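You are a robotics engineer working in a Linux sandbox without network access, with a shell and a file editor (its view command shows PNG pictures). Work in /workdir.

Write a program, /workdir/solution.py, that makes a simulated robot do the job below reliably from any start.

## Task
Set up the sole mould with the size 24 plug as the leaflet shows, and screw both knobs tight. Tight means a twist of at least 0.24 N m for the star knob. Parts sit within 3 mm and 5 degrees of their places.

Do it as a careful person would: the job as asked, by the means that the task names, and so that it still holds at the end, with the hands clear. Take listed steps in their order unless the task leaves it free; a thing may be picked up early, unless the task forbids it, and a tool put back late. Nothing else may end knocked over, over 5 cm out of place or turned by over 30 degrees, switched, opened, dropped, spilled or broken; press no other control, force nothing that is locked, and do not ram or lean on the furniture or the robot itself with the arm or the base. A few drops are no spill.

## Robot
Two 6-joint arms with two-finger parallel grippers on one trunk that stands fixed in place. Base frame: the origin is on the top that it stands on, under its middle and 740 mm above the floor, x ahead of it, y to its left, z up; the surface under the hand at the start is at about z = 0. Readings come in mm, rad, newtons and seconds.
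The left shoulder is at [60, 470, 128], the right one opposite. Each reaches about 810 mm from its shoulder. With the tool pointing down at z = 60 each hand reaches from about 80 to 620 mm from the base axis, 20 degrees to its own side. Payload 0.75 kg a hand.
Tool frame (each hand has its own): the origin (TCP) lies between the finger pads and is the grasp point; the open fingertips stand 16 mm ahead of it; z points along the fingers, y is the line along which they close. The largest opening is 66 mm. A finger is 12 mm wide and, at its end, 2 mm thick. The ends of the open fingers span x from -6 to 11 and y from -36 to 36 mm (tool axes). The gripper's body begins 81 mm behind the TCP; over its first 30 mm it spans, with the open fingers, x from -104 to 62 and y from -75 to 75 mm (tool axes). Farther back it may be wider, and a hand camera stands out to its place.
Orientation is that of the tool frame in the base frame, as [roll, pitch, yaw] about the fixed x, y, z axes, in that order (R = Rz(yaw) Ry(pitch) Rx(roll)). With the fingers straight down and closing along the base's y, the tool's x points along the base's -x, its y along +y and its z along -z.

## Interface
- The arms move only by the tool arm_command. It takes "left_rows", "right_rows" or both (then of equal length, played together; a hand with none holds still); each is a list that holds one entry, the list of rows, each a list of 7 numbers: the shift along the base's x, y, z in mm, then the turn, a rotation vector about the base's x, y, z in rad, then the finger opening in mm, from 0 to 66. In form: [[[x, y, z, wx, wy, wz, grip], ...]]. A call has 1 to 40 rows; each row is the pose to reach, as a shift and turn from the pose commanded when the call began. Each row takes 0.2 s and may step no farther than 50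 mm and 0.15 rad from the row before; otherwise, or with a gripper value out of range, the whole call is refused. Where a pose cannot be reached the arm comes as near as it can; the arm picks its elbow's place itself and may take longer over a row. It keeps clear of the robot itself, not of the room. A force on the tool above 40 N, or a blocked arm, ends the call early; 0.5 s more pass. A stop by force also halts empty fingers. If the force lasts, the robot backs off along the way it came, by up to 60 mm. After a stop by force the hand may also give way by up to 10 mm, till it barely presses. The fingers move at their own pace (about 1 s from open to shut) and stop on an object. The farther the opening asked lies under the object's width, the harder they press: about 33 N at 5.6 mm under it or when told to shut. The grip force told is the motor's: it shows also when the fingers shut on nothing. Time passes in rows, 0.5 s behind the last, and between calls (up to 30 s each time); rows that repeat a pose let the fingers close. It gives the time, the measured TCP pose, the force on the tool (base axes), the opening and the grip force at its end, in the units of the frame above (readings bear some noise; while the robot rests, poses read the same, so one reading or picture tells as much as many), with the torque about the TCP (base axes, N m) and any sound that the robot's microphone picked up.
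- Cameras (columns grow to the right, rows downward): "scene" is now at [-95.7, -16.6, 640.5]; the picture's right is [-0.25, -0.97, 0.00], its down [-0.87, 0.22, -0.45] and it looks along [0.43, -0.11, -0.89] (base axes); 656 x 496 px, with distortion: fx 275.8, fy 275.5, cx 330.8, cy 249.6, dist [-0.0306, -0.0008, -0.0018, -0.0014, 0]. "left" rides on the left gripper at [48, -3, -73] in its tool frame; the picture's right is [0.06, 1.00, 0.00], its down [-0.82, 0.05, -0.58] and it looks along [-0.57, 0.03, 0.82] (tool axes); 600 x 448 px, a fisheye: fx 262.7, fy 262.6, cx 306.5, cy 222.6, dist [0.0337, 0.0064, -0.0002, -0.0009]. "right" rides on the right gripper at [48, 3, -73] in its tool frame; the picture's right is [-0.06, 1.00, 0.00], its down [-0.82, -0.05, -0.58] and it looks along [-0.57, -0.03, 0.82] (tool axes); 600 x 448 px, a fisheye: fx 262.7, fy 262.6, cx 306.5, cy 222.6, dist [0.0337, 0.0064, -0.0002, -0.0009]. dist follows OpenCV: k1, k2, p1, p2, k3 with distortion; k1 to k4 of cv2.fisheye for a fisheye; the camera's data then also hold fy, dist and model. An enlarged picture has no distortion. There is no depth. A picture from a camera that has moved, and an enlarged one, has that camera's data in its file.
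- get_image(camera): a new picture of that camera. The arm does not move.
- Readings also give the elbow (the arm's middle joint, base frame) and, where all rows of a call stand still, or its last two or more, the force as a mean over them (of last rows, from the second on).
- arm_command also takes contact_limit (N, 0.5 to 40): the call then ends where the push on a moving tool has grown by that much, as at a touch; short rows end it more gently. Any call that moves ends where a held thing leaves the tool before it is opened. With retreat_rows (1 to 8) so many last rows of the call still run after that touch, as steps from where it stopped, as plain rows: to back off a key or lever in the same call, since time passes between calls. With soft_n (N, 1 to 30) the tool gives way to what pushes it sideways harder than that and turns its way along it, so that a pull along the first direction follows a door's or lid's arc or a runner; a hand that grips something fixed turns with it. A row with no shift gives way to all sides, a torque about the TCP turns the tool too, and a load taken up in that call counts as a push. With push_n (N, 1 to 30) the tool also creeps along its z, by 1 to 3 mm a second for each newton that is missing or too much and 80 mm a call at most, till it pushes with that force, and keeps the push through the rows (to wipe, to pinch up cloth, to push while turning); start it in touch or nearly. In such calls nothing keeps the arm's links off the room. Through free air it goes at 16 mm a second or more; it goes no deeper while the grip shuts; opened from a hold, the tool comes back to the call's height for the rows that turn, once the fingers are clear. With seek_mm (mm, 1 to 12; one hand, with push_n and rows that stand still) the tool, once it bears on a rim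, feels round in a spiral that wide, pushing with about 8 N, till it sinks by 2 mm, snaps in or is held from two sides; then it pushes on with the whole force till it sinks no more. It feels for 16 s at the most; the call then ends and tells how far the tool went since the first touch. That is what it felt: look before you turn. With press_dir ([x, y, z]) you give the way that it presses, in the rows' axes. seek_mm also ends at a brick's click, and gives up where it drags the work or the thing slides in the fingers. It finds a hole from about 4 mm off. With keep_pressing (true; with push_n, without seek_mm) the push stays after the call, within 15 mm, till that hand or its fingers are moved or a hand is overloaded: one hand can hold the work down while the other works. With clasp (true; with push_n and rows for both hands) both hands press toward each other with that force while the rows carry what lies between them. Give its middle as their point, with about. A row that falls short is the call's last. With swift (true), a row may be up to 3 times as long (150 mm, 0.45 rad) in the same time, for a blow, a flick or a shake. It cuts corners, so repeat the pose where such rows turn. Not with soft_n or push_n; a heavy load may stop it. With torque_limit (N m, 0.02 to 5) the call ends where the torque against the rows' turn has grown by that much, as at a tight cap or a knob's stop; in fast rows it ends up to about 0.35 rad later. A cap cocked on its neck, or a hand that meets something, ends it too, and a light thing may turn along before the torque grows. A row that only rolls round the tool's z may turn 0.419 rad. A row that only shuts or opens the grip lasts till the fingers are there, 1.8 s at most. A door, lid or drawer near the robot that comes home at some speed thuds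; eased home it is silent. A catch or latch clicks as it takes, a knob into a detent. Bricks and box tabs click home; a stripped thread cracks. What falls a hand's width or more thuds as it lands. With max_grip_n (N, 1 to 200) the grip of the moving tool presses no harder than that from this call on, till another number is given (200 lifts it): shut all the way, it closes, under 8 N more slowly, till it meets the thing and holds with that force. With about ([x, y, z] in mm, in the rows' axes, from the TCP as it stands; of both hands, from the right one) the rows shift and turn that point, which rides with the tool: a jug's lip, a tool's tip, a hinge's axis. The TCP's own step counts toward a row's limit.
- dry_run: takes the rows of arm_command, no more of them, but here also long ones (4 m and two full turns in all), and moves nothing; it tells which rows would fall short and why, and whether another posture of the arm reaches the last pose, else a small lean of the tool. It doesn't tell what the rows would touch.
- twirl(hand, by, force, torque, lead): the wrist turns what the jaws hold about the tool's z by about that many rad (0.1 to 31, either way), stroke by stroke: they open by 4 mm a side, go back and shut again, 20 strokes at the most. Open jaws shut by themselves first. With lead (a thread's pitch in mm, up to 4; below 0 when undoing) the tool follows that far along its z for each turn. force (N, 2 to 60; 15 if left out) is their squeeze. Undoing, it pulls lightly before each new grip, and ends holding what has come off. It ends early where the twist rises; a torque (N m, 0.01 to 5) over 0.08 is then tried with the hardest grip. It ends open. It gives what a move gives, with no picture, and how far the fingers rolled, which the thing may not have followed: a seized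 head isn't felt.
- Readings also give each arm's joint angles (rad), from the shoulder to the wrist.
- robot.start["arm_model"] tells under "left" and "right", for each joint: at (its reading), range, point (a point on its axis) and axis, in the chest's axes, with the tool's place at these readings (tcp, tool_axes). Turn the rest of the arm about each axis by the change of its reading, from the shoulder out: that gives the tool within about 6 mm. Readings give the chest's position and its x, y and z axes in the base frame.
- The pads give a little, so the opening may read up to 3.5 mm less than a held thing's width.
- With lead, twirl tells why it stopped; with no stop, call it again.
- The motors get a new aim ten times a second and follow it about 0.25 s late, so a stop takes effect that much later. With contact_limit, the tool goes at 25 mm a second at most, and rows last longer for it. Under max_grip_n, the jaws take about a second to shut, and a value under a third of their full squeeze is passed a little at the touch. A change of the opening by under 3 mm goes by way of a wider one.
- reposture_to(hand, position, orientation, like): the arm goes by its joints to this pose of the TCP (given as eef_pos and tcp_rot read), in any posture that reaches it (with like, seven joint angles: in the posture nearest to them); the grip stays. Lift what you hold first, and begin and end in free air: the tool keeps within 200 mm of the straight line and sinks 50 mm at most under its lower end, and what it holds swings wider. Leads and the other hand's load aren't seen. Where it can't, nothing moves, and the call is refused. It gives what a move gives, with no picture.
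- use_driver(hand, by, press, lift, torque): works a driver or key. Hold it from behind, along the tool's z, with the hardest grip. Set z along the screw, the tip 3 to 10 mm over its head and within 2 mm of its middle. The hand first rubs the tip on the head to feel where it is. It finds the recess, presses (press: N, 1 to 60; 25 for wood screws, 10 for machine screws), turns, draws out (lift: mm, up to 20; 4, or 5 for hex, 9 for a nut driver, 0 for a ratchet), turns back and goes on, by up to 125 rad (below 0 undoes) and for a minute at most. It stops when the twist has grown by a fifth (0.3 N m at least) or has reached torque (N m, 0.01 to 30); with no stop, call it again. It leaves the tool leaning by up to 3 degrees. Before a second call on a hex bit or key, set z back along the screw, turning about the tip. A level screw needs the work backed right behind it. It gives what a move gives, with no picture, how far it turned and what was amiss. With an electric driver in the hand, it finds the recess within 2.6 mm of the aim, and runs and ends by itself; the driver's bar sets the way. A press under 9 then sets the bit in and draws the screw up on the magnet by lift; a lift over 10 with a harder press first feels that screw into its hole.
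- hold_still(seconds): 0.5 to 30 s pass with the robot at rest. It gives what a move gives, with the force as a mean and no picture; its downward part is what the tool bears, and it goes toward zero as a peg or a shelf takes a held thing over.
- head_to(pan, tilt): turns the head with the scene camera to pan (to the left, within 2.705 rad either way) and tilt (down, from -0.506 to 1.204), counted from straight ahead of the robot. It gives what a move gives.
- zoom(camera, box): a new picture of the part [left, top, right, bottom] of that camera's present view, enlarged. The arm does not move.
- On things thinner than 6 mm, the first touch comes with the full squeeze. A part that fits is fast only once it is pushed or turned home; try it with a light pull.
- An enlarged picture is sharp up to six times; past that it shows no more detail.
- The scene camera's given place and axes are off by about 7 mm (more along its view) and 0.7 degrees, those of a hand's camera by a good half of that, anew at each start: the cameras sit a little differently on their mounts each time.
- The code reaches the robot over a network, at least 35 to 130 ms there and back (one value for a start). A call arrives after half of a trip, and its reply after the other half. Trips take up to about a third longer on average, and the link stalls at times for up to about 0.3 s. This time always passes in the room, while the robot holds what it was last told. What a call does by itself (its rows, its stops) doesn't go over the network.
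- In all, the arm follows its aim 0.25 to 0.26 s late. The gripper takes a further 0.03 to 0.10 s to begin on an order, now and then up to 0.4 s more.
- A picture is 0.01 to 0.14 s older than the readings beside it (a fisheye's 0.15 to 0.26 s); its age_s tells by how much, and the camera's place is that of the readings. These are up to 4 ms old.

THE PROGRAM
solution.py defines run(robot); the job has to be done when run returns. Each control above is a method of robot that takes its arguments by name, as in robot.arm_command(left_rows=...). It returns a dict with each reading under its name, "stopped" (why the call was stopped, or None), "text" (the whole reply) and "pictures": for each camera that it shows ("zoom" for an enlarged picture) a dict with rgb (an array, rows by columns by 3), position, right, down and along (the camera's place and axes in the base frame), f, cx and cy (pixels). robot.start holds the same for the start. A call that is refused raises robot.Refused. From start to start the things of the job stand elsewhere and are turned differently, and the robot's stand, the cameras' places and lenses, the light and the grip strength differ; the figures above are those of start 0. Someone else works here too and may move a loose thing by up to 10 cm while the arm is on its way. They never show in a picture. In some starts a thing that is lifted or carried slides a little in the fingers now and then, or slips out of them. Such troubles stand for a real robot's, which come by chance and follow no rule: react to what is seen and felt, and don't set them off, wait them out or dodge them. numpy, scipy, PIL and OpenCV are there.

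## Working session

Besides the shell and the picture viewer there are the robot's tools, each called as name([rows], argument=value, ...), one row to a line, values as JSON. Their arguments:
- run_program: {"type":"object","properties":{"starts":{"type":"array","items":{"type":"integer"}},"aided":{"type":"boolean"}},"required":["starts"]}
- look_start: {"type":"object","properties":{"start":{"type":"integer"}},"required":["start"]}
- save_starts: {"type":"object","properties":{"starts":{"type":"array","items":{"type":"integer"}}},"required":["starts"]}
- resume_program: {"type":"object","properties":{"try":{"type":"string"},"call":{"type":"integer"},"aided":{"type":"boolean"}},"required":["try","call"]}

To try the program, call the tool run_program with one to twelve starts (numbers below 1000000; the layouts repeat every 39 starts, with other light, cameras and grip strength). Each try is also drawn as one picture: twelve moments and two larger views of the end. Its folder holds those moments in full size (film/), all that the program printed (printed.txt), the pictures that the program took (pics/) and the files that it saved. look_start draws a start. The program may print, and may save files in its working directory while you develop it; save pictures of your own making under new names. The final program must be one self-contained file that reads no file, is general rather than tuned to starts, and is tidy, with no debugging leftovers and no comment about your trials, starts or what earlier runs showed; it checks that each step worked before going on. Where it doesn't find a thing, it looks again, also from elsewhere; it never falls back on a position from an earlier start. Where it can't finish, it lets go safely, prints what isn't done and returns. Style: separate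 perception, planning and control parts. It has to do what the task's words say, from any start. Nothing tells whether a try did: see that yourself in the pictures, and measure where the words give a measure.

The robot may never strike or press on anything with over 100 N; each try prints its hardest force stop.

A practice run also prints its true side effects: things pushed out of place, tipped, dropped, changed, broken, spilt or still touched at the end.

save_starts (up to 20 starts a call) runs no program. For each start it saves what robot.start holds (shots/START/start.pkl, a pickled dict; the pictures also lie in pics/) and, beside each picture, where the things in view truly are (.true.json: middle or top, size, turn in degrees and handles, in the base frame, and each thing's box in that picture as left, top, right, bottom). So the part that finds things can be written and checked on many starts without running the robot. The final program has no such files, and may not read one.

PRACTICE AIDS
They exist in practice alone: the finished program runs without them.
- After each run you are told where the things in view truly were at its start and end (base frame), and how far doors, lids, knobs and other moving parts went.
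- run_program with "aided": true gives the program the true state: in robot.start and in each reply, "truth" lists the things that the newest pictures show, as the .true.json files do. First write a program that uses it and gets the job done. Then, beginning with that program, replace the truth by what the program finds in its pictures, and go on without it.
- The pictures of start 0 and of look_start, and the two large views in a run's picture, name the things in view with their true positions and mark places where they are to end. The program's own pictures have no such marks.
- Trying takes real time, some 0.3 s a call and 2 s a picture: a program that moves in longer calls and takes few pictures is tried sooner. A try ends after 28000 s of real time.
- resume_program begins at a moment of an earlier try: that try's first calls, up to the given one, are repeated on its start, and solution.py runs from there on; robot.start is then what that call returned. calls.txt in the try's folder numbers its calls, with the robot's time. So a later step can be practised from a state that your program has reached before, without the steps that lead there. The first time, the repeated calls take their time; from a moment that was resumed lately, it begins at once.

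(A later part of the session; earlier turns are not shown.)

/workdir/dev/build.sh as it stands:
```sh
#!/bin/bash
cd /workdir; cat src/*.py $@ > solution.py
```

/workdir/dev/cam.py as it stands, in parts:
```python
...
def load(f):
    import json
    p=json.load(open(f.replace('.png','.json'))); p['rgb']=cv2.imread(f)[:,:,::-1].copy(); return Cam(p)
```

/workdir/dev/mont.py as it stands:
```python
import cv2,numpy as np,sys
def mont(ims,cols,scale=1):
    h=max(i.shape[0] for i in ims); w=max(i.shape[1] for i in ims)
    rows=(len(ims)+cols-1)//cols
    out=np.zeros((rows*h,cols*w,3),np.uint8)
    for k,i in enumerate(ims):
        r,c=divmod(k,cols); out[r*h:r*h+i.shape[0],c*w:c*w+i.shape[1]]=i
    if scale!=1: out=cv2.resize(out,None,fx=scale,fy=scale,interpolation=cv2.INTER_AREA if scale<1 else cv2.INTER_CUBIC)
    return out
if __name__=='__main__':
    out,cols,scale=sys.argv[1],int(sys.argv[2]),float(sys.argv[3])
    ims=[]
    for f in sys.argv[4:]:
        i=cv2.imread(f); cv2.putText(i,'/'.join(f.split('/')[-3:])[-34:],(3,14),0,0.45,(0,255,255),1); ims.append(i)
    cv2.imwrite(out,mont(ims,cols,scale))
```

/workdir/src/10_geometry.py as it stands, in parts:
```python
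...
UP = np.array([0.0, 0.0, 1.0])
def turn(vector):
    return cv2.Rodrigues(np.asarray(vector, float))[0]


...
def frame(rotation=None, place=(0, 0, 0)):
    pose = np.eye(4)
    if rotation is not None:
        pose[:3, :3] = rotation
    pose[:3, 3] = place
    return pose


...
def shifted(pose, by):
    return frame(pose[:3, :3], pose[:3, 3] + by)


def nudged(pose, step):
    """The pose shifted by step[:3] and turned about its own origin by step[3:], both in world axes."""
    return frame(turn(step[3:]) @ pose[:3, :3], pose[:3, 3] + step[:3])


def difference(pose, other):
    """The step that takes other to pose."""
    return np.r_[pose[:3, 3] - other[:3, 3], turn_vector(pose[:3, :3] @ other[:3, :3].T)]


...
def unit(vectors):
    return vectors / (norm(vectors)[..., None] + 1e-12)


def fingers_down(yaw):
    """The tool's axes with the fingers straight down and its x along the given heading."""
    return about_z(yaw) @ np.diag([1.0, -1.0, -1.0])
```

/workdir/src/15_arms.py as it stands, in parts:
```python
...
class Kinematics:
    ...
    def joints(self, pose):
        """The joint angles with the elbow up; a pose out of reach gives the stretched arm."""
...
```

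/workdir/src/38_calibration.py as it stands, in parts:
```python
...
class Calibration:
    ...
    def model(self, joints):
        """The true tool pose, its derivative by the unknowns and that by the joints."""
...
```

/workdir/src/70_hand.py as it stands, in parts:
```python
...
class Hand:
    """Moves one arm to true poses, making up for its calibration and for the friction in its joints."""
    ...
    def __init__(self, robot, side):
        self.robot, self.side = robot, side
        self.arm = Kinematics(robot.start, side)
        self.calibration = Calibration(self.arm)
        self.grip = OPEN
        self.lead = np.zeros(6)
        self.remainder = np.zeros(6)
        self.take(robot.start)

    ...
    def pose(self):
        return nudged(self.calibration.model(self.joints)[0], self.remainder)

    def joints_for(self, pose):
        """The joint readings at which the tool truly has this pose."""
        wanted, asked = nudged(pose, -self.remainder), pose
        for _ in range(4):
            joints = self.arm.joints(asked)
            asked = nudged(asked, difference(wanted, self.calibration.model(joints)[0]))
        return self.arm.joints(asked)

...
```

```bash
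cd /workdir; cat > dev/t2.py <<'E'
def run(robot):
    np.set_printoptions(precision=2,suppress=True,linewidth=200)
    h=Hand(robot,'right');print(h.arm.limits.T)
    seen=set()
    for P in ([87,-358,24],[91,-347,24],[99,28,24],[60,-107,24],[240,-517,24]):
      for tilt in (0,.25,.5):
        line=''
        for k in range(12):
            yaw=k*np.pi/6
            out=unit(np.array([P[0]-60,P[1]+470,0.]))
            if P[1]>-200: out=unit(np.array([P[0],P[1],0.]))
            R=turn(np.cross(UP,out)*tilt)@fingers_down(yaw)
            T=frame(R,P);q=h.arm.joints(T)
            if (q<h.arm.limits[:,0]).any() or (q>h.arm.limits[:,1]).any(): line+=' lim%d'%(1+np.flatnonzero((q<h.arm.limits[:,0])|(q>h.arm.limits[:,1]))[0]);continue
            path=[h.arm.joints(shifted(T,[0,0,120])),q]
            ps=[h.arm.pose(h.joints+(path[0]-h.joints)*s) for s in (.25,.5,.75,1)]+[T]
            rows=[[*map(float,difference(p,h.read)),66.] for p in ps]
            try: r=robot.dry_run(right_rows=[rows])
            except robot.Refused as e: print('ref',e);continue
            t=r['text'];ok='short' not in t or 'no row' in t.lower()
            line+=' ok  ' if ok else ' NO  '
            if len(seen)<5 and t[:25] not in seen: seen.add(t[:25]);print(P,tilt,k,{a:b for a,b in r.items() if a!='pictures'})
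        print(P,tilt,line,q)
E
python3 - <<'E'
s=open('/workdir/src/70_hand.py').read()
s=s.replace('''        self.remainder = np.zeros(6)
''','').replace("nudged(self.calibration.model(self.joints)[0], self.remainder)","self.calibration.pose(self.joints)")
s=s.replace('''        wanted, asked = nudged(pose, -self.remainder), pose
''','''        asked = pose
''').replace("difference(wanted, self.calibration.model(joints)[0])","difference(pose, self.calibration.pose(joints))")
open('/workdir/src/70_hand.py','w').write(s)
E
dev/build.sh dev/t2.py
```

```text
(no output)
```

run_program(starts=[6], aided=true)

```text
start 6: the program ran to its end; ended at 10 s after 178 calls; force stops 0; side effects: none; picture: runs/012_start6/film.png
truly, at the start (base frame, mm): heel insert middle [202.0, 101.0, 8.0], turned 41.0 degrees; waist insert middle [184.0, 257.0, 8.0], turned 178.0 degrees; toe insert middle [230.0, 522.0, 8.0], turned 175.0 degrees; size plug middle [87.0, -358.0, 8.0], turned 14.0 degrees; ring plate middle [459.0, 413.0, 7.0], turned 34.0 degrees; top plate middle [438.0, -311.0, 22.0], turned 105.0 degrees; star knob middle [180.0, -74.0, 14.0], turned 43.0 degrees; star knob middle [393.0, -137.0, 14.0], turned -104.0 degrees; sealed wax tin middle [595.0, -370.0, 30.0], turned -78.0 degrees; size plug middle [260.0, -310.0, 8.0], turned -90.0 degrees; size plug middle [205.0, -280.0, 8.0], turned -90.0 degrees
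truly, at the end (base frame, mm): heel insert middle [202.0, 101.0, 8.0], turned 41.0 degrees; waist insert middle [184.0, 257.0, 8.0], turned 178.0 degrees; toe insert middle [230.0, 522.0, 8.0], turned 175.0 degrees; size plug middle [87.0, -358.0, 8.0], turned 14.0 degrees; ring plate middle [459.0, 413.0, 7.0], turned 34.0 degrees; top plate middle [438.0, -311.0, 22.0], turned 105.0 degrees; star knob middle [180.0, -74.0, 14.0], turned 43.0 degrees; star knob middle [393.0, -137.0, 14.0], turned -104.0 degrees; sealed wax tin middle [595.0, -370.0, 30.0], turned -78.0 degrees; size plug middle [260.0, -310.0, 8.0], turned -90.0 degrees; size plug middle [205.0, -280.0, 8.0], turned -90.0 degrees
184.0, 257.0, 8.0], 'size': [41.0, 58.0, 16.0], 'yaw': 178.0, 'tilt': 0, 'foot_top_z': [0.0, 16.0]}, {'name': 'toe insert', 'centre': [230.0, 522.0, 8.0], 'size': [66.0, 62.0, 16.0], 'yaw': 175.0, 'tilt': 0, 'foot_top_z': [0.0, 16.0]}, {'name': 'size plug', 'centre': [87.0, -358.0, 8.0], 'size': [18.0, 18.0, 16.0], 'yaw': 14.0, 'tilt': 0, 'foot_top_z': [0.0, 16.0]}, {'name': 'ring plate', 'centre': [459.0, 413.0, 7.0], 'size': [210.0, 110.0, 14.0], 'yaw': 34.0, 'tilt': 0, 'foot_top_z': [0.0, 14.0]}, {'name': 'top plate', 'centre': [438.0, -311.0, 22.0], 'size': [210.0, 110.0, 43.0], 'yaw': 105.0, 'tilt': 0, 'foot_top_z': [0.0, 43.0]}, {'name': 'star knob', 'centre': [180.0, -74.0, 14.0], 'size': [36.0, 36.0, 27.0], 'yaw': 43.0, 'tilt': 0, 'foot_top_z': [0.0, 27.0]}, {'name': 'star knob', 'centre': [393.0, -137.0, 14.0], 'size': [36.0, 36.0, 27.0], 'yaw': -104.0, 'tilt': 0, 'foot_top_z': [0.0, 27.0]}, {'name': 'sealed wax tin', 'centre': [595.0, -370.0, 30.0], 'size': [98.0, 98.0, 60.0], 'yaw': -78.0, 'tilt': 0, 'foot_top_z': [0.0, 60.0]}, {'name': 'size plug', 'centre': [260.0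, -310.0, 8.0], 'size': [18.0, 18.0, 16.0], 'yaw': -90.0, 'tilt': 0, 'foot_top_z': [0.0, 16.0]}, {'name': 'size plug', 'centre': [205.0, -280.0, 8.0], 'size': [18.0, 18.0, 16.0], 'yaw': -90.0, 'tilt': 0, 'foot_top_z': [0.0, 16.0]}]}
[91, -347, 24] 0.5  NO   NO   NO   ok   NO   NO   NO   NO   NO   NO   NO   NO   [ 1.32 -0.09  2.55  0.    1.18 -1.29]
[99, 28, 24] 0  NO   NO   NO   lim6 ok   ok   ok   ok   ok   ok   ok   ok   [ 1.49  0.62  1.34  0.    1.18 -1.13]
[99, 28, 24] 0.25  ok   NO   NO   ok   ok   ok   ok   ok   ok   ok   ok   ok   [ 1.4   0.69  1.23  0.23  1.33 -1.28]
[99, 28, 24] 0.5  ok   NO   NO   ok   ok   ok   ok   ok   ok   ok   ok   ok   [ 1.33  0.8   1.1   0.43  1.52 -1.38]
[60, -107, 24] 0  ok   NO   NO   lim6 ok   ok   ok   ok   ok   ok   ok   ok   [ 1.57  0.23  2.    0.    0.91 -1.05]
[60, -107, 24] 0.25  ok   NO   NO   ok   ok   ok   ok   ok   ok   ok   ok   ok   [ 1.5   0.13  2.17  0.23  0.64 -1.29]
[60, -107, 24] 0.5  ok   NO   NO   ok   ok   ok   ok   ok   ok   ok   ok   ok   [ 1.4   0.08  2.33  0.77  0.45 -1.87]
[240, -517, 24] 0  NO   ok   ok   ok   ok   ok   ok   ok   ok   ok   ok   ok   [-0.26 -0.29  2.63  0.    0.8  -2.87]
[240, -517, 24] 0.25  NO   ok   ok   ok   ok   ok   ok   ok   ok   ok   ok   ok   [-0.26 -0.11  2.48  0.    1.02 -2.87]
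[240, -517, 24] 0.5  NO   ok   ok   ok   ok   ok   ok   ok   ok   ok   ok   ok   [-0.26  0.07  2.34 -0.    1.23 -2.87]
```

```bash
cd /workdir; sed "s/'truth'.*//" runs/012_start6/printed.txt | cut -c1-900 | head -14; grep -m6 dry runs/012_start6/calls.txt | cut -c1-300
```

```text
[[-3.05 -1.82  0.03 -3.05 -1.83 -3.05]
 [ 3.05  1.22  3.11  3.05  2.2   3.05]]
[87, -358, 24] 0 0 {'stopped': None, 'text': "right hand would fall short: row 5 (row 5: the arm would meet the robot's body; short by 75.0 mm and 0.0 rad; no clear posture reaches the last pose from here)", 'right hand would fall short': "row 5 (row 5: the arm would meet the robot's body; short by 75.0 mm and 0.0 rad; no clear posture reaches the last pose from here)", 
[87, -358, 24] 0  NO   NO   NO   NO   NO   NO   NO   NO   NO   NO   NO   NO   [ 1.33 -0.6   2.84  0.    0.91 -1.28]
[87, -358, 24] 0.25  NO   NO   NO   NO   NO   NO   NO   NO   NO   NO   NO   NO   [ 1.33 -0.35  2.71  0.    1.03 -1.28]
[87, -358, 24] 0.5  NO   NO   NO   NO   NO   NO   NO   NO   NO   NO   NO   NO   [ 1.33 -0.12  2.58  0.    1.18 -1.28]
[91, -347, 24] 0  NO   NO   NO   NO   NO   NO   NO   NO   NO   NO   NO   NO   [ 1.32 -0.54  2.81  0.    0.88 -1.29]
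[91, -347, 24] 0.25  NO   NO   NO   NO   NO   NO   NO   NO   NO   NO   NO   NO   [ 1.32 -0.31  2.67  0.    1.03 -1.29]
[91, -347, 24] 0.5 3 {'stopped': None, 'text': 'every row is in reach', 'every row is in reach': '', 
[91, -347, 24] 0.5  NO   NO   NO   ok   NO   NO   NO   NO   NO   NO   NO   NO   [ 1.32 -0.09  2.55  0.    1.18 -1.29]
[99, 28, 24] 0  NO   NO   NO   lim6 ok   ok   ok   ok   ok   ok   ok   ok   [ 1.49  0.62  1.34  0.    1.18 -1.13]
[99, 28, 24] 0.25  ok   NO   NO   ok   ok   ok   ok   ok   ok   ok   ok   ok   [ 1.4   0.69  1.23  0.23  1.33 -1.28]
[99, 28, 24] 0.5  ok   NO   NO   ok   ok   ok   ok   ok   ok   ok   ok   ok   [ 1.33  0.8   1.1   0.43  1.52 -1.38]
[60, -107, 24] 0  ok   NO   NO   lim6 ok   ok   ok   ok   ok   ok   ok   ok   [ 1.57  0.23  2.    0.    0.91 -1.05]
1 0.1 s dry_run
2 0.1 s dry_run
3 0.2 s dry_run
4 0.2 s dry_run
5 0.3 s dry_run
6 0.3 s dry_run
```

```bash
cd /workdir; cat > dev/t2.py <<'E'
def run(robot):
    h=Hand(robot,'right')
    def ok(T,g):
        q=h.arm.joints(T)
        if (q<h.arm.limits[:,0]).any() or (q>h.arm.limits[:,1]).any(): return False
        out=unit((T[:3,3]-h.arm.shoulder)*[1,1,0])
        a=h.arm.joints(shifted(T,out*100+[0,0,100]))
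        ps=[h.arm.pose(h.joints+(a-h.joints)*s) for s in (.25,.5,.75,1)]+[T]
        return 'every row' in robot.dry_run(right_rows=[[[*map(float,difference(p,h.read)),g] for p in ps]])['text']
    for az in (1.33,.8):
      for g in (24.,66.):
        for roll in (0,1,2,3):
          line=''
          for tilt in (0,.25,.5,.7,.9,1.1,1.3):
            out=np.array([np.cos(az),np.sin(az),0]);R=turn(np.cross(UP,out)*tilt)@fingers_down(az+roll*np.pi/2+(.12 if roll==0 else 0))
            lo,hi=80,208
            for _ in range(6):
                r=(lo+hi)/2;tip=np.array([60,-470,12])+out*r
                if ok(frame(R,tip-R@[2.5,0,16]),g): hi=r
                else: lo=r
            line+=' %4d'%hi
          print(az,g,roll,line)
E
dev/build.sh dev/t2.py
```

```text
(no output)
```

run_program(starts=[6], aided=true)

```text
start 6: the program ran to its end; ended at 35 s after 672 calls; force stops 0; side effects: none; picture: runs/013_start6/film.png
truly, at the start (base frame, mm): heel insert middle [202.0, 101.0, 8.0], turned 41.0 degrees; waist insert middle [184.0, 257.0, 8.0], turned 178.0 degrees; toe insert middle [230.0, 522.0, 8.0], turned 175.0 degrees; size plug middle [87.0, -358.0, 8.0], turned 14.0 degrees; ring plate middle [459.0, 413.0, 7.0], turned 34.0 degrees; top plate middle [438.0, -311.0, 22.0], turned 105.0 degrees; star knob middle [180.0, -74.0, 14.0], turned 43.0 degrees; star knob middle [393.0, -137.0, 14.0], turned -104.0 degrees; sealed wax tin middle [595.0, -370.0, 30.0], turned -78.0 degrees; size plug middle [260.0, -310.0, 8.0], turned -90.0 degrees; size plug middle [205.0, -280.0, 8.0], turned -90.0 degrees
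truly, at the end (base frame, mm): heel insert middle [202.0, 101.0, 8.0], turned 41.0 degrees; waist insert middle [184.0, 257.0, 8.0], turned 178.0 degrees; toe insert middle [230.0, 522.0, 8.0], turned 175.0 degrees; size plug middle [87.0, -358.0, 8.0], turned 14.0 degrees; ring plate middle [459.0, 413.0, 7.0], turned 34.0 degrees; top plate middle [438.0, -311.0, 22.0], turned 105.0 degrees; star knob middle [180.0, -74.0, 14.0], turned 43.0 degrees; star knob middle [393.0, -137.0, 14.0], turned -104.0 degrees; sealed wax tin middle [595.0, -370.0, 30.0], turned -78.0 degrees; size plug middle [260.0, -310.0, 8.0], turned -90.0 degrees; size plug middle [205.0, -280.0, 8.0], turned -90.0 degrees
1.33 24.0 0   142  122  114  106  106  104  208
1.33 24.0 1   162  146  132  128  128  122  208
1.33 24.0 2   132  116  112  108  106  104  208
1.33 24.0 3   166  148  136  132  122  118  208
1.33 66.0 0   142  122  114  106  106  104  208
1.33 66.0 1   162  146  132  128  128  122  208
1.33 66.0 2   132  116  112  108  106  104  208
1.33 66.0 3   166  148  136  132  122  118  208
0.8 24.0 0   136  112  110  108  104  100  208
0.8 24.0 1   174  158  146  142  140  134  208
0.8 24.0 2   134  116  112  110  106  110  208
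0.8 24.0 3   172  156  148  142  138  132  208
0.8 66.0 0   136  112  110  108  104  100  208
0.8 66.0 1   174  158  146  142  140  134  208
0.8 66.0 2   134  116  112  110  106  110  208
0.8 66.0 3   172  156  148  142  138  132  208
```

```bash
cd /workdir; python3 - <<'E'
import json,numpy as np
R=[]
for s in range(39):
    for t in json.load(open(f'shots/{s}/pics/000_scene.true.json'))['things']:
        c=np.array(t['centre'][:2]);d=min(np.hypot(*(c-[60,470])),np.hypot(*(c-[60,-470])))
        if d<185 or np.hypot(*c)<125 or (d>540 and 'leaf' not in t['name'] and 'tin' not in t['name']): R.append((round(d),round(np.hypot(*c)),s,t['name'],c.tolist(),t['yaw']))
for r in sorted(R): print(r)
E
python3 dev/mont.py tmp/m.png 2 1.0 $(ls runs/011_start6/pics/*zoom.png | sed -n 5p) $(ls runs/011_start6/pics/*scene.png | tail -1)
```

```text
(115, 368, 6, 'size plug', [87.0, -358.0], 14.0)
(124, 361, 26, 'size plug', [90.0, -350.0], 147.0)
(127, 359, 3, 'size plug', [91.0, -347.0], 2.0)
(128, 454, 29, 'size plug', [177.0, -418.0], -72.0)
(130, 489, 37, 'size plug', [189.0, -451.0], -154.0)
(131, 410, 0, 'size plug', [155.0, -380.0], -90.0)
(132, 409, 15, 'size plug', [155.0, -379.0], -71.0)
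(147, 379, 19, 'waist insert', [145.0, 350.0], 155.0)
(149, 330, 2, 'waist insert', [74.0, 322.0], -78.0)
(149, 359, 28, 'toe insert', [126.0, 336.0], -137.0)
(157, 424, 18, 'star knob', [189.0, -380.0], -37.0)
(159, 331, 15, 'star knob', [98.0, -316.0], -106.0)
(159, 345, 14, 'star knob', [120.0, -323.0], -61.0)
(162, 461, 0, 'size plug', [210.0, -410.0], -90.0)
(163, 323, 4, 'star knob', [89.0, -310.0], 162.0)
(166, 363, 5, 'star knob', [150.0, -331.0], 159.0)
(169, 365, 32, 'size plug', [155.0, -330.0], -90.0)
(171, 412, 22, 'star knob', [194.0, -364.0], -51.0)
(171, 432, 23, 'size plug', [205.0, -380.0], -90.0)
(171, 432, 27, 'size plug', [205.0, -380.0], -90.0)
(171, 432, 28, 'size plug', [205.0, -380.0], -90.0)
(171, 463, 16, 'toe insert', [219.0, 408.0], 113.0)
(173, 313, 36, 'size plug', [90.0, -300.0], -124.0)
(178, 570, 6, 'toe insert', [230.0, 522.0], 175.0)
(181, 293, 28, 'star knob', [39.0, -290.0], -84.0)
(183, 295, 32, 'toe insert', [69.0, 287.0], 89.0)
(363, 123, 10, 'heel insert', [60.0, 107.0], 16.0)
(367, 119, 14, 'heel insert', [60.0, 103.0], -180.0)
(402, 118, 28, 'heel insert', [95.0, -70.0], 54.0)
(444, 103, 11, 'size plug', [99.0, 28.0], -67.0)
(462, 106, 19, 'star knob', [106.0, -10.0], 30.0)
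(567, 478, 25, 'heel insert', [471.0, -80.0], 71.0)
(568, 468, 33, 'star knob', [463.0, -70.0], 34.0)
(570, 496, 12, 'waist insert', [487.0, 93.0], 24.0)
(577, 494, 1, 'star knob', [487.0, -82.0], 133.0)
(579, 484, 29, 'heel insert', [479.0, -70.0], 158.0)
(607, 466, 16, 'star knob', [466.0, -19.0], 102.0)
(611, 478, 9, 'star knob', [477.0, -24.0], -69.0)
(613, 485, 33, 'star knob', [484.0, 27.0], -106.0)
(617, 488, 19, 'star knob', [487.0, -25.0], -32.0)
```

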